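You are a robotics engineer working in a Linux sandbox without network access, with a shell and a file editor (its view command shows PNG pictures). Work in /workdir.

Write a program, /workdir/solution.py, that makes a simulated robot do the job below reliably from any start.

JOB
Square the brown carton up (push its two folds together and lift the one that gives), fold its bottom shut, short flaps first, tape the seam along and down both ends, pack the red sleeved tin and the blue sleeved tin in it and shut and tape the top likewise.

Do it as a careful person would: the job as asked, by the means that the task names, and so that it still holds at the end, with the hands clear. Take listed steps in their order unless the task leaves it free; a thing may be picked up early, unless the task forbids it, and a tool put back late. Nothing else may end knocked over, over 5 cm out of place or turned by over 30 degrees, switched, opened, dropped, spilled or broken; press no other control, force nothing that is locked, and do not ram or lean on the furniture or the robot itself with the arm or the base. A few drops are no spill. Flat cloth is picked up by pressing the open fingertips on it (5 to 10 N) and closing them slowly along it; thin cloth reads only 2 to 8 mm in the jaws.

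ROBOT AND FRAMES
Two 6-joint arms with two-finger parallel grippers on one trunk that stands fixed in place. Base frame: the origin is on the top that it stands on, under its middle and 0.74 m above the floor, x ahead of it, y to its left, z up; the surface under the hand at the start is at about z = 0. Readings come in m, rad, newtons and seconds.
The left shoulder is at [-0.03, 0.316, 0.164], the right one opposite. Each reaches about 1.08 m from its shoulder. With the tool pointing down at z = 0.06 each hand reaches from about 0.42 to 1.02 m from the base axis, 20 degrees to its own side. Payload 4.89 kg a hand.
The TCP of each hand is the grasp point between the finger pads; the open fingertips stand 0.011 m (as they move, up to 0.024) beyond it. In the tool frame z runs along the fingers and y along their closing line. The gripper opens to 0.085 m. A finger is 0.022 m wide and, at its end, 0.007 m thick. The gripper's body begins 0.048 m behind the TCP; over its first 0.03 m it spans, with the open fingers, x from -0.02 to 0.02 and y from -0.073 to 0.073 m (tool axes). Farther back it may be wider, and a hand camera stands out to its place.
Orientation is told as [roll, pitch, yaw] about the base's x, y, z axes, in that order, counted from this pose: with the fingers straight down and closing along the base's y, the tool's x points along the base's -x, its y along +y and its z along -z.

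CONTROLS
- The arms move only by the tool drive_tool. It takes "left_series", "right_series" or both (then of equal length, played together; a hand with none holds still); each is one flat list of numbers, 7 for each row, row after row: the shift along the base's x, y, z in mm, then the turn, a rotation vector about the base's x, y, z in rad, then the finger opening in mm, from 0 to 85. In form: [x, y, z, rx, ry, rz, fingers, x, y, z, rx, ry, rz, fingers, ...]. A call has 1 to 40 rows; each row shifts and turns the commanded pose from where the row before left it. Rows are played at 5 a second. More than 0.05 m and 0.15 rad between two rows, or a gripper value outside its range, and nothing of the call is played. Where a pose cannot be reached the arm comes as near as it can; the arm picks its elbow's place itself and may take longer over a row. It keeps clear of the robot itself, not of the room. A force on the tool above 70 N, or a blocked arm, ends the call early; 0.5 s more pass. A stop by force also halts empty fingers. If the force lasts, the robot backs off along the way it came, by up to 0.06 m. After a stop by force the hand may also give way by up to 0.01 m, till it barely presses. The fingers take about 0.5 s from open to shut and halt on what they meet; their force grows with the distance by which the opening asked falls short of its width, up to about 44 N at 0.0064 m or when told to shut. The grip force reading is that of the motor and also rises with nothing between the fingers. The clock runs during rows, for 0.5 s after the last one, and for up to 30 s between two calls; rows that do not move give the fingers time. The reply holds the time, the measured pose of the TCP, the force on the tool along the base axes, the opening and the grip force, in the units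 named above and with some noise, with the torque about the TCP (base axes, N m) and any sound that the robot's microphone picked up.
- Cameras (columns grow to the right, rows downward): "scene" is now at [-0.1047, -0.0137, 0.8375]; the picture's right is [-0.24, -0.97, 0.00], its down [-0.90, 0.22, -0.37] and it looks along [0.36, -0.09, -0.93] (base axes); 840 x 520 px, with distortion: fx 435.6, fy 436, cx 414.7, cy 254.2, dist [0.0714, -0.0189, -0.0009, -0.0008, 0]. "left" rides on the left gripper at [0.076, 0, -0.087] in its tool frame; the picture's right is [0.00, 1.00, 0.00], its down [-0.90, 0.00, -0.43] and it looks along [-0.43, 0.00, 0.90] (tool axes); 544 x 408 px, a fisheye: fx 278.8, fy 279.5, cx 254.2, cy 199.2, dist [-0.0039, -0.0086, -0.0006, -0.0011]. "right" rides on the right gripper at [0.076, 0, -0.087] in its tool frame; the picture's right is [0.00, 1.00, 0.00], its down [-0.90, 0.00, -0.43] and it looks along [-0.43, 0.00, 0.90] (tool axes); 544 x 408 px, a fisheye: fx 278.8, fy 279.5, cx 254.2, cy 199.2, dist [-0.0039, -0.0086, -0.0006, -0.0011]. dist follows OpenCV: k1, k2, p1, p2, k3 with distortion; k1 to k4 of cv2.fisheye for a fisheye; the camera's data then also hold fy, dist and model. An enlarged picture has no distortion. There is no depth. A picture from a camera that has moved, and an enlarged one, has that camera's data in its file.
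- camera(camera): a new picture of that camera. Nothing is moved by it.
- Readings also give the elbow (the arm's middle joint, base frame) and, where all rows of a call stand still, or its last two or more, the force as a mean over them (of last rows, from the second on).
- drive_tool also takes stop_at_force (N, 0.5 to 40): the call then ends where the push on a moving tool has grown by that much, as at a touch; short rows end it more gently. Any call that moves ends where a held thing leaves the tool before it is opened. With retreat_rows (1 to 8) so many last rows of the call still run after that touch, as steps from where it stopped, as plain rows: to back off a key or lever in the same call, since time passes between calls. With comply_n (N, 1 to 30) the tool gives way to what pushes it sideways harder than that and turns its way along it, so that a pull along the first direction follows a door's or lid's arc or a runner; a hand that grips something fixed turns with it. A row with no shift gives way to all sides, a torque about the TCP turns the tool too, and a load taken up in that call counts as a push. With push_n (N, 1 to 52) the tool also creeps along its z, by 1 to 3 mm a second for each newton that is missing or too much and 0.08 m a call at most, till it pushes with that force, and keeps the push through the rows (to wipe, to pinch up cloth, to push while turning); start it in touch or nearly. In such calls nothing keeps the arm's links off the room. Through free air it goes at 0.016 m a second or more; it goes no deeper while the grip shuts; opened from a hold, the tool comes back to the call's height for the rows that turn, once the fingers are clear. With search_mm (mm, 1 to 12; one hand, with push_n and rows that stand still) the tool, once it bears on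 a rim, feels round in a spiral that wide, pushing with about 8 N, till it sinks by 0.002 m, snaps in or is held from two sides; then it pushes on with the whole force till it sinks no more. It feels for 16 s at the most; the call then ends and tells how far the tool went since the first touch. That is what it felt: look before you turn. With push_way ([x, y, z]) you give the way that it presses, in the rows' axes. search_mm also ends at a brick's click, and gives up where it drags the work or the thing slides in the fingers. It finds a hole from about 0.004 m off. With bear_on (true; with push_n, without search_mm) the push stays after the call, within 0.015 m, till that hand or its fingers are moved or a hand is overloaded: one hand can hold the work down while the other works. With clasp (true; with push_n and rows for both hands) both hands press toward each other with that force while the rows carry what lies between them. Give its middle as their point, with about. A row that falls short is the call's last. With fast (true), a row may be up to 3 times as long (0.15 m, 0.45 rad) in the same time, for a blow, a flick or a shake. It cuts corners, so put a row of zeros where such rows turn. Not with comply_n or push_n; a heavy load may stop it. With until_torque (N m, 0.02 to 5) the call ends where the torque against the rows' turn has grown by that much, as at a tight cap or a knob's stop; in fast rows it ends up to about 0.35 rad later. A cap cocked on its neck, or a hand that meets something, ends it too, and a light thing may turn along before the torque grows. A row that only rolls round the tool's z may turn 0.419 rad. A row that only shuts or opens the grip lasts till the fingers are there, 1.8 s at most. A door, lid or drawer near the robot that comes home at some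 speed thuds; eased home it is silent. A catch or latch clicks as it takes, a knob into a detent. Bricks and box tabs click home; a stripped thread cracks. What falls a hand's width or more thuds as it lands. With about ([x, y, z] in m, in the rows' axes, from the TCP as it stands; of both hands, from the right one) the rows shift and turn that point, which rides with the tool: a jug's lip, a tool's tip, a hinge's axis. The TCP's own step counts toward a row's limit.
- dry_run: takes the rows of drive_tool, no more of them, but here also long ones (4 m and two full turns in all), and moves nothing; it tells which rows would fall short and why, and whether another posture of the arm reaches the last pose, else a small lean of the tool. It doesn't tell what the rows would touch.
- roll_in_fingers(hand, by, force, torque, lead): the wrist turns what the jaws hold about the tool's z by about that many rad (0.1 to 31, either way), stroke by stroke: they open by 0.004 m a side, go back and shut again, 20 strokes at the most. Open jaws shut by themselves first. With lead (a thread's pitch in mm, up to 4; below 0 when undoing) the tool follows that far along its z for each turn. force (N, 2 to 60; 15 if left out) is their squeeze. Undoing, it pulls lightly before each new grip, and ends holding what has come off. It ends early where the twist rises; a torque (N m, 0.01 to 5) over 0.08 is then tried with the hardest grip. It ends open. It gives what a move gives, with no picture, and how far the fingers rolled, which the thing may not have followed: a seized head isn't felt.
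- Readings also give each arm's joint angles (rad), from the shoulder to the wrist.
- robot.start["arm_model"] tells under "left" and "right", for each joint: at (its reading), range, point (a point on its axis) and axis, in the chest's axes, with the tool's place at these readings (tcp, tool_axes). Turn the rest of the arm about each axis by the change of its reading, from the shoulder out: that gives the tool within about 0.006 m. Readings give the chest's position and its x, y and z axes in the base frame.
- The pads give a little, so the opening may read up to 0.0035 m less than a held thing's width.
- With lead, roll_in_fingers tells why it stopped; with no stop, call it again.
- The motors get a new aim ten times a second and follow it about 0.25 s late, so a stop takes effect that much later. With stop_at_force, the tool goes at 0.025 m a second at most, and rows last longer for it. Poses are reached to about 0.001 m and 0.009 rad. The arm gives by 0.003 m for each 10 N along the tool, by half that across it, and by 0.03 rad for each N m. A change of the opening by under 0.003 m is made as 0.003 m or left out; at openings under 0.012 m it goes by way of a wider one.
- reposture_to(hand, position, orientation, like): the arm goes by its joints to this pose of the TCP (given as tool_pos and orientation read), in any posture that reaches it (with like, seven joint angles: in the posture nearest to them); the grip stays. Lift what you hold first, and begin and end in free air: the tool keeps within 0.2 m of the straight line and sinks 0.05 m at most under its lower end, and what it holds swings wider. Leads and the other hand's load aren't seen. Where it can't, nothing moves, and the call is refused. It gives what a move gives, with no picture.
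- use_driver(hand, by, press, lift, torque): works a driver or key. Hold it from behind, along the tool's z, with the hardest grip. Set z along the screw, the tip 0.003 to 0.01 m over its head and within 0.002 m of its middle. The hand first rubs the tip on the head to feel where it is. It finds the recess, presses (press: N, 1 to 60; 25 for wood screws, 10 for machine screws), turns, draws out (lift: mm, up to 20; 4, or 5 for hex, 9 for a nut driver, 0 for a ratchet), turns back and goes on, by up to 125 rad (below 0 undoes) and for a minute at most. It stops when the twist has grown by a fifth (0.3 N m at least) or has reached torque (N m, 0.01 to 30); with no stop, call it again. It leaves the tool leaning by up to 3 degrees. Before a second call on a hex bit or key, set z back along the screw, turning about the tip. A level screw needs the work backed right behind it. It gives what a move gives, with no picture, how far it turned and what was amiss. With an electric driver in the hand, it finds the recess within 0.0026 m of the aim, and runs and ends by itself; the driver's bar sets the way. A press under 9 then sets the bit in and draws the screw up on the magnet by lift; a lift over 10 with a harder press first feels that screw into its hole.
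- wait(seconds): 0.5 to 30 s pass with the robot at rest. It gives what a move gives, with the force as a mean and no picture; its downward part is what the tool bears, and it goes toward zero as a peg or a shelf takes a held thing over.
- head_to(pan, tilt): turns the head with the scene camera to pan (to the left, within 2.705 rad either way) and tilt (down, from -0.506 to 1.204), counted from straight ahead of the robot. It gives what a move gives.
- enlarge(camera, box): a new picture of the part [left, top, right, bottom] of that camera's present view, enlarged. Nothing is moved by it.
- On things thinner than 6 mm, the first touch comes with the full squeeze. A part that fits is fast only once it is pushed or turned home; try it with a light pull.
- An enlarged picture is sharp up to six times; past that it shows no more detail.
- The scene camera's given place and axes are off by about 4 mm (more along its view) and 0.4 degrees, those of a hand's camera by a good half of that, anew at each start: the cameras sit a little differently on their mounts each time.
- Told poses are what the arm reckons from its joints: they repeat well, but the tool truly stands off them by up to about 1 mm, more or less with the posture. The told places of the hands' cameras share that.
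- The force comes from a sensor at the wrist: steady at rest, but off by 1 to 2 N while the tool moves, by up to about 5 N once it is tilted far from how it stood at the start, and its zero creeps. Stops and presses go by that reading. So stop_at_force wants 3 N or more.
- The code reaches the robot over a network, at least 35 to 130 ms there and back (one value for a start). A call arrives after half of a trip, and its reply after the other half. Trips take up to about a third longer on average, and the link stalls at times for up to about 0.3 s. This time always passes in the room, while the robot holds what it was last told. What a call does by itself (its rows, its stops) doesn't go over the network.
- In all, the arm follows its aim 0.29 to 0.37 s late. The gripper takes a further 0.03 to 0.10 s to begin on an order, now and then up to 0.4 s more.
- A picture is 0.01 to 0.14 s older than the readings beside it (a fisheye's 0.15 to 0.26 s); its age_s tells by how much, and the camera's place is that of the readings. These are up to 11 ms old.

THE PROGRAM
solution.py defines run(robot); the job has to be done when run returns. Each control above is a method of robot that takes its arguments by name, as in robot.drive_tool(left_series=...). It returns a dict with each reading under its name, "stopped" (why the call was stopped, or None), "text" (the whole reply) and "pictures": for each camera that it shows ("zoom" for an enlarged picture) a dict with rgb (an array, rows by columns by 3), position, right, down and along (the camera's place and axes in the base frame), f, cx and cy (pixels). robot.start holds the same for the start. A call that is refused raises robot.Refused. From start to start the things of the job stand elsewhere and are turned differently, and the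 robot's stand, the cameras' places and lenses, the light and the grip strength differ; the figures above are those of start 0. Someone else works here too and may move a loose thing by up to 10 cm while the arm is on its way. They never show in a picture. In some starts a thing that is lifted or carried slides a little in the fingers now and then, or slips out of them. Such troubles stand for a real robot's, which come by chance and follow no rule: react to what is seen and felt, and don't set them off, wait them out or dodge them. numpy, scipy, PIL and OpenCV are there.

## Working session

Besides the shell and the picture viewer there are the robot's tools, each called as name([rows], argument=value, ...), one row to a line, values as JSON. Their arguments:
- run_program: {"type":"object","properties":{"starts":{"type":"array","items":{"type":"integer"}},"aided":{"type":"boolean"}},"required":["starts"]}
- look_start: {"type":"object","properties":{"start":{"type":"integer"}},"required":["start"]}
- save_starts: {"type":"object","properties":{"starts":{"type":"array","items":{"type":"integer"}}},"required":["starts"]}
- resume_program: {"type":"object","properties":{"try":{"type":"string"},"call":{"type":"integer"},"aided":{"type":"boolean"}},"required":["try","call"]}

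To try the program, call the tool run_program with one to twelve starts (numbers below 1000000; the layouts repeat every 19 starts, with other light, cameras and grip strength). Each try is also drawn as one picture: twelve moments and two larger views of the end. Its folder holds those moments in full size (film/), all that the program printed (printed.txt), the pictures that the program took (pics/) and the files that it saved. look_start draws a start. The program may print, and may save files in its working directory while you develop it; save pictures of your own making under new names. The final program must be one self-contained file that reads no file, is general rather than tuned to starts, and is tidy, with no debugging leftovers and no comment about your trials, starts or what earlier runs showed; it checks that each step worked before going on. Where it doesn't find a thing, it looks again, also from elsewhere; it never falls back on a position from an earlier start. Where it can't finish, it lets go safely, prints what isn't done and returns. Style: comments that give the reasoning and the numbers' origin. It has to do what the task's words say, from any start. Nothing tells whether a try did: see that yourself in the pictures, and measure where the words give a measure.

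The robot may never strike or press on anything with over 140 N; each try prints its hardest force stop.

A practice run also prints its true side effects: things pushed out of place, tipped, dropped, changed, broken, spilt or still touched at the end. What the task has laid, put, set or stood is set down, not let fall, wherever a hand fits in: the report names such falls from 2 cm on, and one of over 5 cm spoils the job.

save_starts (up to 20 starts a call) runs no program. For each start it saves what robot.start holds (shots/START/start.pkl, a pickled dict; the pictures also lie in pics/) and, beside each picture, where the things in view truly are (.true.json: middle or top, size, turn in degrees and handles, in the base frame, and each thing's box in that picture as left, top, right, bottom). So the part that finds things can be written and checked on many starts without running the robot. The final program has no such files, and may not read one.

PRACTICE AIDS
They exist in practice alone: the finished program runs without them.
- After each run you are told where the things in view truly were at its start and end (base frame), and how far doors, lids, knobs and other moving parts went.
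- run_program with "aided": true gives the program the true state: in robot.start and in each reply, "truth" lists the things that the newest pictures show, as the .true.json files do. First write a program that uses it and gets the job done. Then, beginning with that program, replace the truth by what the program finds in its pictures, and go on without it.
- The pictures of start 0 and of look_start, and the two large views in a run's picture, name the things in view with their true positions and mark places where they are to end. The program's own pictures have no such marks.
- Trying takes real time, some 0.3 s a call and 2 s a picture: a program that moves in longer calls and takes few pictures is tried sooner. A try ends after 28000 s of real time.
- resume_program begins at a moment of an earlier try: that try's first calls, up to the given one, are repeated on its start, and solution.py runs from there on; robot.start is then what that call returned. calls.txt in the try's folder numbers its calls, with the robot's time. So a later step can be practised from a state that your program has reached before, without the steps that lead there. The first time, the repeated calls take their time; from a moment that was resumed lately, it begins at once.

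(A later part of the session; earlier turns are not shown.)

```bash
cd /workdir; sed -i 's/^FOLDED_BACK = np.array(\[0.1, -0.9, 1.3, 0.4, 1.571, 0.0\])/FOLDED_BACK = np.array([0.1, -0.8, 1.9, 1.6, 2.1, 0.0])/' src/b_arm.py
cat > src/c_things.py <<'EOF'
# ----------------------------------------------------------------------------------------- things

# The carton: 0.2 x 0.15 x 0.1 m inside, of 4 mm card, its flaps hinged at the card's inner face.
CARD, FLAP = 0.004, 0.075
INNER = np.array([0.1, 0.075, 0.05])   # half sizes
OUTER = INNER + CARD
# Lying flat, its frame is at the middle of the wide wall that lies on the table, x towards the fold
# that gives and y towards its top. The other fold stays on the table.
FIXED_FOLD, GIVING_FOLD, FLAT_HALF_WIDTH = -0.1, 0.25, INNER[2] + FLAP
FLAT_MIDDLE = (FIXED_FOLD + GIVING_FOLD) / 2

# A tin's frame is on the table under its middle, x along it.
TIN = np.array([0.0585, 0.0285, 0.021])   # half sizes
TINS = "red tin", "blue tin"

# The tape gun lies on its side. Its frame is on the table under the middle of its outline, x to the
# nose, y to the roll's side.
ROLLER, ROLLER_RADIUS = np.array([0.141, -0.05, 0.029]), 0.0125
HANDLE_LINE, HANDLE_WIDTH = -0.018, 0.022
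GUN_BALLS = np.array(
    [[0.141, -0.05, z, 0.0135] for z in (0.012, 0.029, 0.046)] + [[0.115, -0.035, z, 0.02] for z in (0.018, 0.04)]
    + [[0.085, -0.025, 0.029, 0.034], [-0.015, -0.025, 0.025, 0.033]]
    + [[0.033 + 0.028 * cos(a), 0.0095 + 0.028 * sin(a), 0.029, 0.033] for a in range(0, 360, 60)]
    + [[x, HANDLE_LINE, 0.029, 0.018] for x in np.arange(-0.14, -0.03, 0.025)])
TIN_BALLS = np.array([[x, y, TIN[2], 0.024] for x in (-0.04, 0, 0.04) for y in (-0.01, 0.01)])

# Blocks of the loose things: middle and half sizes.
BLOCKS = {"gun": [([0.033, 0.0095, 0.029], [0.05, 0.05, 0.029]), ([0.11, -0.035, 0.029], [0.045, 0.028, 0.029]),
                  ([-0.085, HANDLE_LINE, 0.027], [0.068, 0.012, 0.02])],
          "carton": [([FLAT_MIDDLE, 0, 0.006], [0.175, FLAT_HALF_WIDTH, 0.006])],
          **{name: [(TIN[2] * Z, TIN)] for name in TINS}}


def blocks_of(name, place):
    return [(place @ pose(middle), np.array(half)) for middle, half in BLOCKS[name]]


def load_of(name, grip):
    """A held thing as balls in the tool frame; `grip` is the tool's pose in the thing's frame."""
    balls = GUN_BALLS if name == "gun" else TIN_BALLS
    return np.column_stack([apply(inverse(grip), balls[:, :3]), balls[:, 3]])


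def footprint(x_from, x_to, half_width):
    """A rectangle on the table as a grid of points (balls without size)."""
    return np.array([[x, y, 0.005] for x in sweep(x_from, x_to, 0.025) for y in sweep(-half_width, half_width, 0.025)])


class Box:
    """The squared carton. Its frame is at the middle of its walls, x along the seams, z to its top."""

    def __init__(self, frame, shut=()):
        self.shut = shut   # the ends that are taped: -1 the bottom, 1 the top
        self.low, self.high = (end * (OUTER + Z * (0 if end in shut else FLAP - CARD)) for end in (-1, 1))
        self.frame = raised(frame, -self.lowest(frame))

    def lowest(self, frame):
        return apply(frame, list(product(*zip(self.low, self.high))))[:, 2].min()

    def ground(self):
        """The frame on the table under it with x along the seam, pointing away from the robot or to its left."""
        x, y, yaw = table_place(self.frame)
        return on_table(x, y, 45 + wrapped(yaw - 45, 180))

    def top(self):
        """Height of the upper long flaps' outside once they are shut."""
        return self.frame[2, 3] + OUTER[2]

    def solid(self):
        return [(self.frame @ pose((self.low + self.high) / 2), (self.high - self.low) / 2)]

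    def walls(self):
        """Blocks for the box standing open at the top, with all its upper flaps up."""
        height = (self.top() - CARD + FLAP) / 2
        return [(self.ground() @ pose(side * axis * (OUTER - CARD / 2) + Z * height),
                 OUTER * (X + Y - axis) + axis * CARD / 2 + Z * height) for axis in (X, Y) for side in (1, -1)]

    def body(self, *extras):
        """Blocks for the standing box up to its shut upper flaps, and more given in its ground frame."""
        parts = [(Z * self.top() / 2, OUTER * (X + Y) + Z * self.top() / 2), *extras]
        return [(self.ground() @ pose(middle), np.array(half)) for middle, half in parts]


EOF
cat > src/e_job.py <<'EOF'
# -------------------------------------------------------------------------------------------- job

TRIES = 3


def tin_grip(lean, camera):
    """The tool in a tin's frame: across it, the fingertips 18 mm down its sides, leant along it."""
    return pose(Z * (2 * TIN[2] + 0.002), leaning(X, lean, camera * X))


def gun_grip(lean, camera, at):
    """The tool in the gun's frame: across the handle, leant towards the nose."""
    return pose([at, HANDLE_LINE, 0.032], leaning(X, lean, camera * X))


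# The gun's handle lies too near the right arm's base for an upright hand, so that hand leans over the
# roll, the farther back the more it leans. For taping the left hand comes from behind the handle.
FETCH_GRIPS = [gun_grip(lean, camera, at) for lean, at in ((30, -0.058), (15, -0.05), (40, -0.07), (50, -0.085))
               for camera in (1, -1)]
TAPING_GRIPS = [gun_grip(lean, 1, -0.06) for lean in (-35, -25, -45)]
UPRIGHT_TIN_GRIPS = [tin_grip(0, camera) for camera in (1, -1)]
TIN_GRIPS = [tin_grip(lean, camera) for lean in (0, 15, -15, 30, -30) for camera in (1, -1)]
APPROACH = 0.08   # a grip is lined up from this far back, where the hand's camera sees the thing whole

LEG = 0.07        # how far the roller goes down each end wall; the blade cuts 28 mm above it
START_TILT, END_TILT, CUT_TILT = 5, 50, 34


def gun_pose(along, height, tilt):
    """In the box's ground frame, the gun with its roller's middle there, its handle tilted ahead of upright."""
    nose, roll_side = -Z * cos(tilt) - X * sin(tilt), Z * sin(tilt) - X * cos(tilt)
    return placed(ROLLER, np.array([along, 0, height]), np.column_stack([nose, roll_side, np.cross(nose, roll_side)]))


def taping_outline(top):
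    """The gun's main poses in taping: five while a hand holds ahead of it, then five with that hand behind."""
    wall, over = OUTER[0] + ROLLER_RADIUS, top + ROLLER_RADIUS
    return [gun_pose(*where) for where in (
        (-wall - 0.03, top - LEG, START_TILT), (-wall, top - LEG, START_TILT), (-wall, top - 0.03, START_TILT),
        (-wall, over, START_TILT), (-0.07, over, START_TILT + 5), (0.06, over, 40), (wall, over, END_TILT),
        (wall, top - LEG, END_TILT), (wall, top - LEG, CUT_TILT), (wall + 0.03, top - LEG, CUT_TILT))]


def fold_edge(flat, lean, side, along, height):
    """A half open hand beside a fold, touching it with the fingertips' inner edges only.

    Flat finger faces would pinch both layers of card and lock the fold.
    """
    rotation = leaning(side * X, lean, side * X)
    return flat @ touching(np.array([along, 0, height]), rotation, 0.05, -side * X)


def fixed_fold_hand(flat, gap, height=0.004, lean=10):
    return fold_edge(flat, lean, -1, FIXED_FOLD - gap, height)


def giving_fold_hand(flat, angle, gap, lift):
    """The hand at the fold that gives, when the narrow wall under it stands at this angle."""
    return fold_edge(flat, 15, 1, INNER[0] + 2 * INNER[1] * cos(angle) + gap, CARD + 2 * INNER[1] * sin(angle) + lift)


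def flap_hand(ground, hinge, outward, rotation, angle, radius=0.055):
    """Shut fingertips on the outside of a flap that is folded in by this angle."""
    push = -outward * cos(angle) - Z * sin(angle)
    point = hinge + (Z * cos(angle) - outward * sin(angle)) * radius - push * CARD
    return ground @ touching(point, rotation, SHUT, push)


class Job:
    """The steps of the job, and where the things are believed to be."""

    def __init__(self, robot):
        self.cell = Cell(robot)
        self.eyes = Eyes(self.cell)
        self.left, self.right = self.cell.arms
        self.places = {}   # of the loose things on the table
        self.box = None

    # ---- loose things

    def set_place(self, name, place):
        self.places[name] = place
        self.cell.blocks[name] = blocks_of(name, place)

    def forget(self, name):
        del self.places[name], self.cell.blocks[name]

    def set_box(self, box):
        self.box = box
        self.cell.blocks["box"] = box.solid()

    def floor_room(self, frames, points, skip):
        """For each pose, the least room of these points, laid out from it, on the table."""
        spots = apply(np.asarray(frames), points)
        return self.cell.room_at(np.concatenate([spots, 0 * spots[..., :1]], -1), skip).min(-1)

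    def survey(self):
        self.eyes.rise()
        for name, place in self.eyes.survey().items():
            self.set_place(name, place)

    @staticmethod
    def reaching(place, grip):
        return [drawn_back(place @ grip, APPROACH), place @ grip]

    def pick(self, arm, name, grips, later=lambda grip: []):
        """Take up a loose thing by the best of the grips that also allows the poses `later` gives for it."""
        cell = self.cell
        width, opening = (HANDLE_WIDTH, 0.05) if name == "gun" else (2 * TIN[1], OPEN)
        for _ in range(2 * TRIES):
            place = self.places[name]
            move = cell.choose(arm, [Move(self.reaching(place, grip) + later(grip), grip) for grip in grips],
                               opening, work=name)
            cell.travel(arm, move.poses[0], opening)
            seen = self.eyes.loose_thing(name, place, arm)
            self.set_place(name, seen)
            if (apart(seen, place) > np.array([0.025, 0.25])).any():
                continue   # it has been moved: line up anew
            above, tool = self.reaching(seen, move.way)
            cell.drive({arm: [above, drawn_back(tool, 0.05)]})
            cell.drive({arm: [tool]}, 0.006, guard=12)
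            cell.grip(arm, SHUT)
            if abs(arm.width - width) < 0.007:
                self.forget(name)
                arm.load = load_of(name, move.way)
                cell.drive({arm: [raised(tool, 0.05)]}, 0.015)
                return move.way
            cell.grip(arm, opening)
            cell.drive({arm: [above]})
        raise Trouble(f"could not grip the {name}")

    def put(self, arm, name, grip, place):
        """Set a held thing down on the table and let go."""
        cell, tool = self.cell, place @ grip
        cell.travel(arm, raised(tool, 0.05))
        cell.drive({arm: [raised(tool, 0.02)]}, 0.02)
        cell.drive({arm: [tool]}, 0.004, guard=25)
        cell.grip(arm, 0.05 if name == "gun" else arm.width + 0.016)
        arm.load = NO_LOAD
        self.set_place(name, place)
        cell.drive({arm: [drawn_back(tool, APPROACH)]}, 0.025)

    # ---- making room

    def plan_sites(self):
        """Choose where to square the carton and where to tape it; the tins will make way."""
        cell, loose = self.cell, ["carton", *TINS]
        blocks, cell.blocks = cell.blocks, {name: part for name, part in cell.blocks.items() if name not in loose}
        # Taping needs the seam about diagonal, so that the left arm has the gun at its own side.
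        sites = [on_table(*site) for site in product(sweep(0.22, 0.32, 0.01), sweep(-0.2, 0.04, 0.01), (45, 35, 55))]
        sites.sort(key=lambda site: norm((table_place(site) - [0.28, 0, 45]) * [1, 0.7, 0.003]))
        free = self.floor_room(sites, footprint(-0.135, 0.135, OUTER[1] + 0.015), ()) > 0.02
        moves = [Move([site @ gun @ TAPING_GRIPS[0] for top in (0.179, 0.108) for gun in taping_outline(top)], site)
                 for site, is_free in zip(sites, free) if is_free][:150]
        self.taping_site = cell.choose(self.left, moves, HANDLE_WIDTH, load_of("gun", TAPING_GRIPS[0])).way
        # Squaring needs both folds within the hands' reach, and room to lean the box over the fixed one.
        sites = [on_table(*site) for site in product(sweep(0.17, 0.33, 0.01), sweep(-0.2, 0.06, 0.01), (-90, -80, -70, -60))]
        sites.sort(key=lambda site: norm((table_place(site) - table_place(self.taping_site) - [0, 0, -125]) * [1, 1, 0.001]))
        free = self.floor_room(sites, footprint(FIXED_FOLD - 0.04, GIVING_FOLD + 0.02, FLAT_HALF_WIDTH), ()) > 0.015
        sites = [site for site, is_free in zip(sites, free) if is_free]
        left_room = cell.rate(self.left, [Move([fixed_fold_hand(site, 0.012)]) for site in sites], 0.05)[1]
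        moves = [Move([giving_fold_hand(site, angle, 0.015, 0) for angle in (2, 45, 90, 135)], site)
                 for site, room in zip(sites, left_room) if room > 0.01]
        self.squaring_site = cell.choose(self.right, moves, 0.05).way
        cell.blocks = blocks

    def reserved(self):
        """Blocks over the parts of the table that the carton will need."""
        flat = [([FLAT_MIDDLE - 0.015, 0, 0], [0.2, FLAT_HALF_WIDTH, 0.01])]
        turning = [([0, 0, 0], [0.135, 0.1, 0.01])]
        start, site = self.places["carton"], self.squaring_site
        return [(frame @ pose(middle), np.array(half)) for frame, parts in (
            (site, flat), (blend(start, site, 0.5), BLOCKS["carton"]), (self.taping_site, turning)) for middle, half in parts]

    def park_tins(self):
        """Move each tin that is in the way, or that the left hand cannot take upright, to a free spot."""
        cell, outline = self.cell, footprint(-TIN[0], TIN[0], TIN[1])
        for name in sorted(TINS, key=lambda name: -self.places[name][0, 3]):
            place, reserved = self.places[name], self.reserved()

            def is_clear(frames):
                return np.min([block_distance(apply(np.asarray(frames), outline), *block).min(-1) for block in reserved], 0) > 0.015

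            def is_handy(frames):
                moves = [Move(self.reaching(frame, grip)) for frame in frames for grip in UPRIGHT_TIN_GRIPS]
                return cell.rate(self.left, moves, OPEN, work=name)[1].reshape(-1, 2).max(1) > 0.005

            if is_clear([place])[0] and is_handy([place])[0]:
                continue
            spots = np.array([on_table(*spot) for spot in product(sweep(0, 0.56, 0.01), sweep(-0.2, 0.35, 0.01), (0, 45, 90, 135))])
            spots = spots[is_clear(spots)]
            room = self.floor_room(spots, np.vstack([outline, footprint(-0.01, 0.01, OPEN / 2)]), [name])
            spots = spots[np.argsort(-np.minimum(room, 0.03) + 0.02 * norm(spots[:, :3, 3] - place[:3, 3]))[:min(300, (room > 0.01).sum())]]
            spots = spots[is_handy(spots)] if len(spots) else spots
            if not len(spots):
                raise Trouble(f"no free spot for the {name}")
            grip = self.pick(self.left, name, TIN_GRIPS)
            moves = [Move(self.reaching(spot @ on_table(0, 0, yaw), grip), spot @ on_table(0, 0, yaw))
                     for spot in spots[:20] for yaw in (0, 180)]
            self.put(self.left, name, grip, cell.choose(self.left, moves, OPEN).way)

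    def drag_carton(self):
        """Slide the flat carton to the squaring site under two fingertips."""
        cell, site = self.cell, self.squaring_site
        outline = footprint(FIXED_FOLD, GIVING_FOLD, FLAT_HALF_WIDTH)
        for _ in range(TRIES + 1):
            flat = self.places["carton"]
            if (apart(flat, site) < np.array([0.01, 0.06])).all():
                return
            start = table_place(flat)
            goal = table_place(site)
            goal[2] = start[2] + wrapped(goal[2] - start[2])
            corners = find_path(lambda places: self.floor_room([on_table(*place) for place in places], outline, ["carton"]),
                                start, goal, np.array([0.05, 0.05, 15]), 0.01)
            way = [on_table(*place) for a, b in zip(corners, corners[1:]) for place in np.linspace(a, b, 5)]
            holds = [touching(np.array([at, 0, 0.011]), leaning(X, lean, camera * X), OPEN, -Z)
                     for at in (0.04, 0, 0.09) for lean in (0, -15, 15, -30, 30) for camera in (1, -1)]
            moves = [Move([raised(flat @ hold, 0.06)] + [place @ hold for place in way] + [raised(site @ hold, 0.06)])
                     for hold in holds]
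            arm = max(cell.arms, key=lambda arm: cell.rate(arm, moves, OPEN, work="carton")[1].max())
            poses = cell.choose(arm, moves, OPEN, work="carton").poses
            cell.travel(arm, poses[0], OPEN)
            unloaded = arm.force
            cell.drive({arm: [raised(poses[1], 0.002)]}, 0.015)
            cell.press(arm, -Z, 10, 0.0003, unloaded)
            sunk = arm.aim[2, 3] - poses[1][2, 3]
            cell.drive({arm: [raised(tool, sunk) for tool in poses[1:-1]]}, 0.012, 0.05)
            cell.drive({arm: poses[-1:]}, 0.02)
            self.set_place("carton", site)
            self.set_place("carton", self.eyes.flat_carton(site))
        raise Trouble("could not slide the carton to a free place")

    # ---- squaring and turning

    def square(self):
        """Push the folds together, lift the one that gives, and fold it past square so that it stays."""
        cell, left, right, flat = self.cell, self.left, self.right, self.places["carton"]

        def arc(first, last, gap, lift):
            return [giving_fold_hand(flat, angle, gap, lift) for angle in sweep(first, last, 5)]

        ready = {left: Move([fixed_fold_hand(flat, 0.012, 0.06)]), right: Move([giving_fold_hand(flat, 2, 0.012, 0.05)])}
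        cell.travel_both(ready, 0.05, 0.05)
        cell.drive({left: [fixed_fold_hand(flat, 0.012)], right: arc(2, 2, 0.012, 0.002)}, 0.008, guard=15)
        cell.drive({left: [fixed_fold_hand(flat, -0.003)], right: arc(2, 2, -0.003, 0.002)}, 0.002)   # about 12 N
        cell.drive({right: arc(2, 10, -0.003, 0.002)}, 0.003)
        cell.drive({right: arc(15, 65, -0.002, 0.001)}, 0.01, guard=None)
        # The left fingers lean out of the rising wall's way; then the right ones, which now sit in the
        # notch of their fold, hold the box down alone.
        cell.drive({left: [fixed_fold_hand(flat, 0.003, 0.0095, 25)], right: arc(70, 90, 0, -0.001)}, 0.012)
        cell.drive({right: arc(90, 90, 0, -0.005)}, 0.002)
        cell.drive({left: [fixed_fold_hand(flat, gap, height, 25) for gap, height in ((0.015, 0.012), (0.05, 0.08), (0.14, 0.17))]}, 0.02)
        # The creases spring back by about 45 degrees, less the longer they are held.
        cell.drive({right: [giving_fold_hand(flat, angle, 0, -0.004 * (135 - angle) / 45) for angle in sweep(95, 135, 5)]}, 0.01)
        cell.wait(5)
        cell.drive({right: arc(130, 80, 0, 0.001) + arc(80, 80, 0.02, 0.04)}, 0.012)
        self.forget("carton")
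        self.set_box(Box(flat @ pose(0 * Z, turn(X, -90))))
        self.look_at_box()

    def look_at_box(self):
        self.cell.fold_back(*self.cell.arms)
        self.set_box(self.eyes.box(self.box))

    def roll(self, axis, senses, end_at):
        """Roll the box a quarter turn about its own x or y axis, clasped lightly between both hands.

        One hand's two fingertips turn it, the other's shut tips are the pivot. `senses` are the
        directions that will do; its middle ends over the point `end_at`.
        """
        cell, box = self.cell, self.box
        middle, half = box.frame[:3, 3], OUTER @ axis
        leftward = box.frame[:3, :3] @ axis
        leftward = leftward * np.sign(leftward[1])
        shares = sweep(0, 1, 1 / 12)

        def carried(sense):
            """The box's poses: lifted 12 mm, turned with its lowest corner at that height, set down."""
            frames = [pose(middle + (end_at - middle) * (X + Y) * share, turn(box.frame[:3, :3] @ axis, 90 * sense * share) @ box.frame[:3, :3])
                      for share in shares]
            frames = [raised(frame, 0.012 - box.lowest(frame)) for frame in frames]
            return [box.frame] + frames + [raised(frames[-1], -0.012)]

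        def clasping(frames, side, cone, swing, opening):
            outward = side * leftward
            rotation = axes(-outward * cos(cone) - turn(leftward, swing) @ Z * sin(cone), outward)
            tool = touching(middle + outward * (half - 0.002), rotation, opening, -outward)   # 2 mm each make 5 N
            steps = [frame @ inverse(box.frame) for frame in frames]
            poses = [step @ tool if opening else pose(apply(step, middle) - middle) @ tool for step in steps]
            clear = pose(outward * 0.02)
            return Move([pose(outward * 0.04 + Z * 0.02) @ poses[0], clear @ poses[0], *poses,
                         clear @ poses[-1], pose(outward * 0.04 + Z * 0.02) @ poses[-1]], frames[-1])

        for turner, sense in product(cell.arms, senses):
            frames, about = carried(sense), sense * np.sign(box.frame[:3, :3] @ axis @ leftward)
            openings = {arm: 0.06 if arm is turner else SHUT for arm in cell.arms}
            moves = {arm: [clasping(frames, 1 if arm is self.left else -1, cone, swing - 45 * about * (arm is turner), openings[arm])
                           for cone in (56, 48, 64) for swing in ((0, 15, -15, 30, -30) if arm is turner else (0, 25, -25, 50, -50))]
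                     for arm in cell.arms}
            try:
                pair = cell.choose_pair(moves[self.left], openings[self.left], moves[self.right], openings[self.right], "box")
                break
            except Trouble:
                continue
        else:
            raise Trouble("the arms have no room to roll the box")

        def part(first, last):
            return {arm: move.poses[first:last] for arm, move in pair.items()}

        cell.travel_both(pair, openings[self.left], openings[self.right])
        cell.drive(part(1, 2), 0.02)
        cell.drive(part(2, 3), 0.003)
        cell.drive(part(3, -3), 0.015)
        cell.drive(part(-3, -2), 0.003)
        cell.drive(part(-2, -1), 0.005)
        cell.drive(part(-1, None), 0.02)
        self.set_box(Box(pair[self.left].way, box.shut))
        self.look_at_box()
        return sense

    def steer(self):
        """Slide the standing box to the taping site, holding it by an upright long flap."""
        cell, site = self.cell, self.taping_site
        for _ in range(TRIES):
            ground, rim = self.box.ground(), self.box.top() - CARD + FLAP
            if (apart(ground, site) < np.array([0.015, 0.09])).all():
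                return
            moves = []
            for side, lean, camera in product((1, -1), (0, 15, -15, 30, -30), (1, -1)):
                grip = pose([0, side * (INNER[1] + CARD / 2), rim - 0.012], leaning(X, lean, camera * X))
                way = [blend(ground, site, share) @ grip for share in sweep(0, 1, 0.25)]
                moves.append(Move([drawn_back(way[0], 0.06), *way, drawn_back(way[-1], 0.06)]))
            poses = cell.choose(self.left, moves, 0.04, work="box").poses
            cell.travel(self.left, poses[0], 0.04)
            cell.drive({self.left: poses[1:2]}, 0.008, guard=6)
            cell.grip(self.left, 0.012)
            cell.grip(self.left, SHUT)
            cell.drive({self.left: poses[2:-1]}, 0.01, 0.06)
            cell.grip(self.left, 0.03)
            cell.drive({self.left: poses[-1:]}, 0.02)
            self.set_box(Box(site @ inverse(ground) @ self.box.frame, self.box.shut))
            self.look_at_box()
        raise Trouble("could not slide the box to the taping site")

    # ---- flaps

    def fold_short_flaps(self):
        """Both hands fold a short flap each, so that their pushes cancel. The flaps spring back to about 70 degrees."""
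        cell, ground, top = self.cell, self.box.ground(), self.box.top()
        cell.blocks["box"] = self.box.body(*[([0, side * INNER[1], top], [INNER[0], CARD, FLAP]) for side in (1, -1)])

        def folding(outward):
            hinge, moves = outward * INNER[0] + Z * (top - 2 * CARD), []
            for lean, aside, camera in product((20, 10, 30), (0, 10, -10), (1, -1)):
                rotation = turn(X, aside) @ leaning(outward, lean, camera * outward)
                poses = [flap_hand(ground, hinge, outward, rotation, angle) for angle in (-20, *sweep(0, 120, 10), 90, 50)]
                moves.append(Move([raised(poses[0], 0.05), *poses, raised(poses[-1], 0.06)]))
            return moves

        pair = cell.choose_pair(folding(X), SHUT, folding(-X), SHUT, "box")
        cell.blocks["box"] = self.box.solid()
        cell.travel_both(pair, SHUT, SHUT)
        cell.drive({arm: move.poses[1:2] for arm, move in pair.items()}, 0.008, guard=6)
        cell.drive({arm: move.poses[2:-3] for arm, move in pair.items()}, 0.006)
        cell.wait(2)
        cell.drive({arm: move.poses[-3:] for arm, move in pair.items()}, 0.015)

    def fold_long_flaps(self):
        """Fold the long flaps over the short ones; they spring back to about 50 degrees.

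        A long flap would jam on the edge of a short one that stands up, so the right hand holds both
        short flaps down until the first long one covers them. The left then holds that one shut.
        """
        cell, left, right, ground, top = self.cell, self.left, self.right, self.box.ground(), self.box.top()

        def folding(outward, radius):
            hinge, moves = outward * INNER[1] + Z * (top - CARD), []
            for lean, aside, camera in product((35, 25, 45), (0, 20, -20), (outward, -outward, X, -X)):
                rotation = turn(Y, aside) @ leaning(outward, lean, camera)
                poses = [flap_hand(ground, hinge, outward, rotation, angle, radius) for angle in (-25, *sweep(0, 90, 10), 60, 30)]
                moves.append(Move([pose(ground[:3, :3] @ outward * 0.03 + Z * 0.03) @ poses[0], *poses, raised(poses[-1], 0.06)]))
            return moves

        holds = [ground @ touching(np.array([0, -0.035, top - CARD]), leaning(-Y, lean, camera * Y), OPEN, -Z)
                 for lean, camera in product((5, 10, 0), (-1, 1))]
        cell.blocks["box"] = self.box.body(([0, -INNER[1], top], [INNER[0], CARD, FLAP]))
        pair = cell.choose_pair(folding(Y, 0.05), SHUT, [Move([raised(hold, 0.11), hold]) for hold in holds], OPEN, "box")
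        first, (above, hold) = pair[left].poses, pair[right].poses
        cell.blocks["box"] = self.box.body()
        holder = cell.rate(left, [Move(first[-5:])], SHUT, work="box")[0]
        second = cell.choose(right, folding(-Y, 0.055), SHUT, work="box", beside=holder).poses
        cell.blocks["box"] = self.box.solid()
        cell.travel_both(pair, SHUT, OPEN)
        unloaded = left.force
        cell.drive({right: [raised(hold, 0.04)]}, 0.02)
        cell.drive({right: [raised(hold, -0.003)]}, 0.005, guard=15)
        cell.drive({left: first[1:2]}, 0.02)
        cell.drive({left: first[2:-3]}, 0.005, guard=15)
        cell.press(left, -Z, 8, 0.0003, unloaded)
        cell.drive({right: [above]}, 0.02)
        left.engaged = True
        cell.travel(right, second[0], SHUT)
        left.engaged = False
        cell.drive({right: second[1:2]}, 0.02)
        cell.drive({right: second[2:-3]}, 0.005, guard=15)
        cell.wait(2)
        cell.drive({left: first[-3:], right: second[-3:]}, 0.015)
        cell.blocks["box"] = self.box.body(([0, 0, top], [INNER[0], 0.04, 0.05]))

    # ---- tape

    def fetch_gun(self):
        """The right hand lays the gun beside the box with its handle towards the left arm."""
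        cell = self.cell
        cell.blocks["reserved"] = [(self.taping_site, np.array([0.14, 0.11, 0.01]))]
        spots = np.array([on_table(*spot) for spot in product(sweep(0.24, 0.42, 0.02), sweep(-0.5, -0.25, 0.025), (-70, -50, -90, -30))])
        spots = spots[self.floor_room(spots, GUN_BALLS[:, :3] * (X + Y), ["gun"]) > 0.05]
        del cell.blocks["reserved"]
        left_room = np.min([cell.rate(self.left, [Move(self.reaching(spot, grip)) for spot in spots], 0.05, work="gun")[1]
                            for grip in TAPING_GRIPS[:1]], 0)
        spots = spots[left_room > 0.01]
        spots = spots[np.argsort(-norm(spots[:, :3, 3] - self.taping_site[:3, 3]))]
        home = self.places["gun"]
        moves = [Move(self.reaching(home, grip) + self.reaching(spot, grip), spot) for grip in FETCH_GRIPS for spot in spots]
        spot = cell.choose(self.right, moves, 0.05, work="gun").way
        grip = self.pick(self.right, "gun", FETCH_GRIPS, lambda grip: self.reaching(spot, grip))
        self.gun_home = raised(self.right.aim, -0.05) @ inverse(grip)
        self.put(self.right, "gun", grip, spot)

    def return_gun(self):
        grip = self.pick(self.right, "gun", FETCH_GRIPS, lambda grip: self.reaching(self.gun_home, grip))
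        self.put(self.right, "gun", grip, self.gun_home)

    def tape(self):
        """One strip up the near end wall, along the seam and down the far end wall, cut there."""
        cell, left, right, top = self.cell, self.left, self.right, self.box.top()
        ground, roof = self.box.ground(), cell.blocks["box"]
        wall, over = OUTER[0] + ROLLER_RADIUS, top + ROLLER_RADIUS

        def holding(places, yaws):
            """The open right hand across the seam, a fingertip on each long flap."""
            holds = [ground @ touching(np.array([at, 0, top]), turn(Z, yaw) @ leaning(X, lean, camera * X), 0.065, -Z)
                     for at, yaw, lean, camera in product(places, yaws, (40, 25, 55, 10), (1, -1))]
            return [Move([raised(hold, 0.07), hold]) for hold in holds]

        cell.blocks["box"] = self.box.body()
        for grip in TAPING_GRIPS:
            taper, room = cell.rate(left, [Move([ground @ gun @ grip for gun in taping_outline(top)])], HANDLE_WIDTH, load_of("gun", grip), "box")
            try:
                ahead = cell.choose(right, holding((0.05, 0.07, 0.03), (-20, -35, 0, -50)), 0.065, work="box", beside=taper[0, :5]).poses
                behind = cell.choose(right, holding((-0.075, -0.06), (180, 165, 195, 150, 210)), 0.065, work="box", beside=taper[0, 5:]).poses
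            except Trouble:
                continue
            if room[0] > 0:
                break
        else:
            raise Trouble("the arms have no room to tape the box")
        cell.blocks["box"] = roof
        spot = self.places["gun"]
        self.pick(left, "gun", [grip])

        def tool(along, height, tilt, push=0 * Z):
            """The tool pose for the roller there, advanced by as much as arm and grip give under `push`."""
            gun = ground @ gun_pose(along, height, tilt)
            lever, push = apply(gun, ROLLER) - apply(gun, grip[:3, 3]), ground[:3, :3] @ push
            return pose(0.00022 * push + 0.04 * np.cross(np.cross(lever, push), lever)) @ gun @ grip

        def roller():
            return apply(inverse(ground) @ left.tool @ inverse(grip), ROLLER)

        def hold_down(poses):
            left.engaged = True
            cell.travel(right, poses[0], 0.065)
            left.engaged = False
            unloaded = right.force
            cell.drive({right: [raised(poses[1], 0.002)]}, 0.008)
            cell.press(right, -Z, 16, 0.0003, unloaded)

        along = ground[:3, 0]
        cell.travel(left, tool(-wall - 0.03, top - LEG, START_TILT))
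        hold_down(ahead)
        unloaded = left.force
        cell.drive({left: [tool(-wall, top - LEG, START_TILT)]}, 0.006)
        cell.press(left, along, 4.5, 0.0014, unloaded)
        ground = ground @ pose(X * (roller()[0] + wall))   # where the wall was felt
        cell.drive({left: [tool(-wall, top - 0.006, START_TILT, 4.5 * X)]}, 0.005)
        cell.drive({left: [tool(-wall + 0.009, over + 0.003, START_TILT), tool(-0.095, over + 0.003, START_TILT)]}, 0.003)
        cell.press(left, -Z, 8, 0.0003, unloaded)
        grip = pose(X * (over - roller()[2])) @ grip if False else pose(-X * (roller()[2] - over)) @ grip
        cell.drive({left: [tool(-0.07, over, START_TILT + 5, -8 * Z)]}, 0.005)
        cell.drive({right: ahead[:1]}, 0.02)
        cell.fold_back(right)
        cell.drive({left: [tool(at, over, tilt, -8 * Z) for at, tilt in zip(sweep(-0.05, 0.06, 0.02), np.linspace(15, 40, 7))]}, 0.007)
        cell.blocks["box"] = self.box.body()
        hold_down(behind)
        # Pushed down on the edge, the roller would wedge there and shove the box, so it goes round it free.
        cell.drive({left: [tool(0.098, over, END_TILT, -6 * Z), tool(wall - 0.007, over - 0.003, END_TILT),
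                           tool(wall + 0.001, over - 0.009, END_TILT), tool(wall + 0.002, top - 0.014, END_TILT)]}, 0.004)
        cell.press(left, -along, 4.5, 0.001, unloaded)
        wall = roller()[0]
        cell.drive({left: [tool(wall, top - LEG, END_TILT, -4.5 * X)]}, 0.005)
        for tilt in sweep(44, CUT_TILT, 2):   # standing the gun up brings its blade to the tape
            cell.heard = ""
            cell.drive({left: [tool(wall, top - LEG, tilt, -4.5 * X)]}, 0.005, 0.03)
            if "snap" in cell.heard:
                break
        cell.drive({left: [tool(wall + 0.03, top - LEG, tilt)]}, 0.008)
        cell.drive({right: behind[:1]}, 0.02)
        self.set_box(Box(self.box.frame, self.box.shut + (round(self.box.frame[2, 2]),)))
        self.put(left, "gun", grip, spot)
        self.look_at_box()

    # ---- packing

    def pack(self, name, side):
        """Lay a tin lengthwise in one half of the box.

        The knuckles are nearly as wide as the box, so the hand goes in upright along its middle and
        then swings about them. The hand sits 2 cm off the middle, to leave room for its camera.
        """
        cell, left, ground = self.cell, self.left, self.box.ground()
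        floor, rim = 2 * CARD, self.box.top() - CARD + FLAP
        swing, knuckles = 15, 0.095
        moves = []
        for camera in (1, -1):
            upright = ground @ pose(-0.02 * camera * X + Z * floor) @ tin_grip(0, camera)
            about = ground @ pose(Z * (upright[2, 3] + knuckles))
            swung = raised(about @ pose(0 * Z, turn(X, side * swing)) @ inverse(about) @ upright, 0.004)
            moves.append(Move([raised(upright, rim + 0.02), raised(upright, 0.05), raised(swung, 0.046), swung]))
        cell.blocks["box"] = self.box.walls()
        above, inside, aside, down = cell.choose(left, moves, 2 * TIN[1], work="box").poses
        cell.blocks["box"] = self.box.solid()
        self.pick(left, name, UPRIGHT_TIN_GRIPS)
        cell.travel(left, above)
        cell.drive({left: [inside, aside]}, 0.008, 0.05, guard=8)
        cell.drive({left: [down]}, 0.005, guard=12)
        cell.grip(left, left.width + 0.008)
        left.load = NO_LOAD
        cell.drive({left: [aside, inside, above]}, 0.015, 0.08)
        self.look_at_box()

    # ---- the whole

    def shut_and_tape(self):
        self.steer()
        self.fold_short_flaps()
        self.fold_long_flaps()
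        self.tape()

    def stand_bottom_up(self):
        self.roll(X, (-1,), self.box.frame[:3, 3])

    def turn_over(self):
        sense = self.roll(Y, (1, -1), self.taping_site[:3, 3])
        self.roll(Y, (sense,), self.taping_site[:3, 3])

    def steps(self):
        return [("find the things", self.survey), ("plan", self.plan_sites), ("clear a place", self.park_tins), ("slide the carton there", self.drag_carton),
                ("square the carton", self.square), ("stand it bottom up", self.stand_bottom_up), ("steer", self.steer),
                ("fetch the gun", self.fetch_gun), ("shut and tape the bottom", self.shut_and_tape),
                ("turn the box over", self.turn_over), ("steer", self.steer), ("pack the red tin", lambda: self.pack("red tin", 1)),
                ("pack the blue tin", lambda: self.pack("blue tin", -1)), ("shut and tape the top", self.shut_and_tape),
                ("put the gun back", self.return_gun)]


def run(robot):
    job = Job(robot)
    for what, step in job.steps():
        print("step:", what)
        step()
EOF
cat > dev/kmock.py <<'EOF'
# kinematic mock of the whole job on true layouts: kmock.py K [K..]
import sys,time,pickle,io,contextlib,traceback
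sys.path.insert(0,'/workdir/dev')
import lay, xlib
src=''.join(open('/workdir/src/'+f).read() for f in('a_geo.py','b_arm.py','c_things.py','e_job.py'))
S=type(sys)('S'); exec(compile(src,'SRC','exec'),S.__dict__); import numpy as np
open('/tmp/SRC.py','w').write(src)
def true_map(k):
    dy,dx,th,B=lay.layout(k)
    P=np.stack(list(np.meshgrid(*[S.MAP_LOW[i]+S.MAP_STEP*np.arange(S.MAP_SHAPE[i]) for i in(0,1)],indexing='ij'))+[np.zeros(S.MAP_SHAPE)+0.003],-1)
    d=np.min([xlib.sdf(P,*b) for n,b in B.items()]+[P[...,1]-(dy-0.8),P[...,0]+0.12-dx],0)
    return np.maximum(d,0),{n:[B[n]] for n in('leaf','leaf2','wall')},th
class Rob:
    def __init__(s,k):
        s.d=pickle.load(open(f'/workdir/shots/{k}/start.pkl','rb')); s.t=0; s.n=0; s.low=[]
        s.q={h:xlib.qof(s.d,h) for h in('left','right')}; s.M={h:xlib.fk(h,s.q[h]) for h in s.q}; s.w={h:0.085 for h in s.q}; s.start=s.reply(); s.held={}
    def reply(s):
        r=dict(s.d,text='',stopped=None,heard='snap')
        for h in s.q: r[h+'_tool_pos']=list(s.M[h][:3,3]); r[h+'_orientation']=xlib.rpy(s.M[h]); r[h+'_joint angles']=xlib.q7(s.q[h]); r[h+'_grip_width']=s.w[h]
        return r
    def drive_tool(s,left_series=None,right_series=None,**kw):
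        ser={h:np.reshape(v,(-1,7)) for h,v in(('left',left_series),('right',right_series)) if v is not None}; s.n+=1; s.t+=0.6; worst=(9,)
        for i in range(len(list(ser.values())[0])):
            s.t+=max(0.2,max(np.linalg.norm(v[i,:3]) for v in ser.values())/25*('stop_at_force' in kw))
            for h,v in ser.items():
                assert np.linalg.norm(v[i,:3])<=50 and np.linalg.norm(v[i,3:6])<=0.15 and 0<=v[i,6]<=85,v[i]
                s.M[h]=xlib.T(s.M[h][:3,3]+v[i,:3]/1000,xlib.Rot.from_rotvec(v[i,3:6]).as_matrix()@s.M[h][:3,:3]); s.w[h]=max(v[i,6]/1000,s.held.get(h,0))
                if v[i,6]>0: s.held.pop(h,0)
                q=xlib.ik(h,s.M[h]); c=xlib.clear(h,q,s.q['left' if h=='right' else 'right'],s.w[h])
                if np.abs(q-s.q[h]).max()>0.7: c=(-0.4,'jump%d'%np.abs(q-s.q[h]).argmax())
                s.q[h]=q; worst=min(worst,c+(h,))
        if worst[0]<0: s.low.append((s.step,[f.name for f in traceback.extract_stack() if f.filename=='SRC'][-3:-1],worst))
        return s.reply()
    def wait(s,seconds): s.t+=seconds; return s.reply()
def go(k):
    rob=Rob(k); clutter,tall,th=true_map(k)
    class Eyes:
        def __init__(s,cell): s.cell=cell
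        def rise(s):
            c=s.cell; c.blocks.update(tall); c.clutter=clutter
            c.drive({a:[S.raised(a.aim,0.42-a.aim[2,3])] for a in c.arms}); c.fold_back(*c.arms)
        def survey(s):
            f=lambda n,d=0: S.on_table(*th[n][:2],th[n][2]+d)
            return {'carton':f('brown carton'),'gun':f('red tape gun'),'red tin':f('red sleeved tin',90),'blue tin':f('blue sleeved tin',90)}
        def loose_thing(s,name,place,arm): rob.held[arm.side]=0.022 if name=='gun' else 0.057; rob.keep=True; return place
        def flat_carton(s,p): return p
        def box(s,b): return b
    S.Eyes=Eyes; S.Cell.press=lambda *a: None
    if not hasattr(S.Cell,'grip0'): S.Cell.grip0=S.Cell.grip
    def grip(c,arm,op):
        if op==0 and traceback.extract_stack()[-2].name=='pick': rob.held[arm.side]=0.022 if arm.opening<0.06 else 0.057
        S.Cell.grip0(c,arm,op)
    S.Cell.grip=grip
    job=S.Job(rob); t0=time.time(); out=''
    try:
        for what,step in job.steps():
            rob.step=what; step()
            if what=='plan': out+=' W%s S%s'%(np.round(S.table_place(job.taping_site),2).tolist(),np.round(S.table_place(job.squaring_site),2).tolist())
            if what=='clear a place': out+=' tins%s'%[np.round(S.table_place(job.places[n]),2).tolist() for n in S.TINS]
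            if what=='fetch the gun': out+=' gun%s'%np.round(S.table_place(job.places['gun']),2).tolist()
        res='OK'
    except Exception as e:
        res='FAIL %s: %r %s'%(what,e,[(f.name,f.lineno) for f in traceback.extract_tb(e.__traceback__) if f.filename=='SRC'])
    print(k,res,'sim %.0f s %d calls cpu %.0f'%(rob.t,rob.n,time.time()-t0),out.replace(', ',','),rob.low[:4] or '',flush=True)
if __name__=='__main__':
    for k in sys.argv[1:]: go(int(k))
EOF
export OMP_NUM_THREADS=1; python3 dev/kmock.py 1 4
```

```text
1 FAIL plan: ValueError('matmul: Input operand 1 has a mismatch in its core dimension 0, with gufunc signature (n?,k),(k,m?)->(n?,m?) (size 0 is different from 4)') [('plan_sites', 754), ('rate', 373), ('solve', 251)] sim 8 s 3 calls cpu 1  
4 FAIL fetch the gun: ValueError('matmul: Input operand 1 has a mismatch in its core dimension 0, with gufunc signature (n?,k),(k,m?)->(n?,m?) (size 0 is different from 4)') [('fetch_gun', 1019), ('choose', 385), ('rate', 373), ('solve', 251)] sim 156 s 58 calls cpu 4  W[0.32,-0.12,55.0] S[0.33,-0.12,-90.0] tins[[0.13,-0.04,180.0],[0.08,0.09,45.0]] 
```

```bash
cd /workdir; ls; wc -l src/*.py dev/*.py
```

```text
__pycache__
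dev
pics
runs
shots
solution.py
src
start0
v
  180 src/a_geo.py
  330 src/b_arm.py
   83 src/c_things.py
  571 src/e_job.py
    2 dev/kin.py
   66 dev/kmock.py
   19 dev/lay.py
   22 dev/maps.py
   48 dev/mock.py
   20 dev/mont.py
    8 dev/tops.py
  334 dev/xlib.py
 1683 total
```

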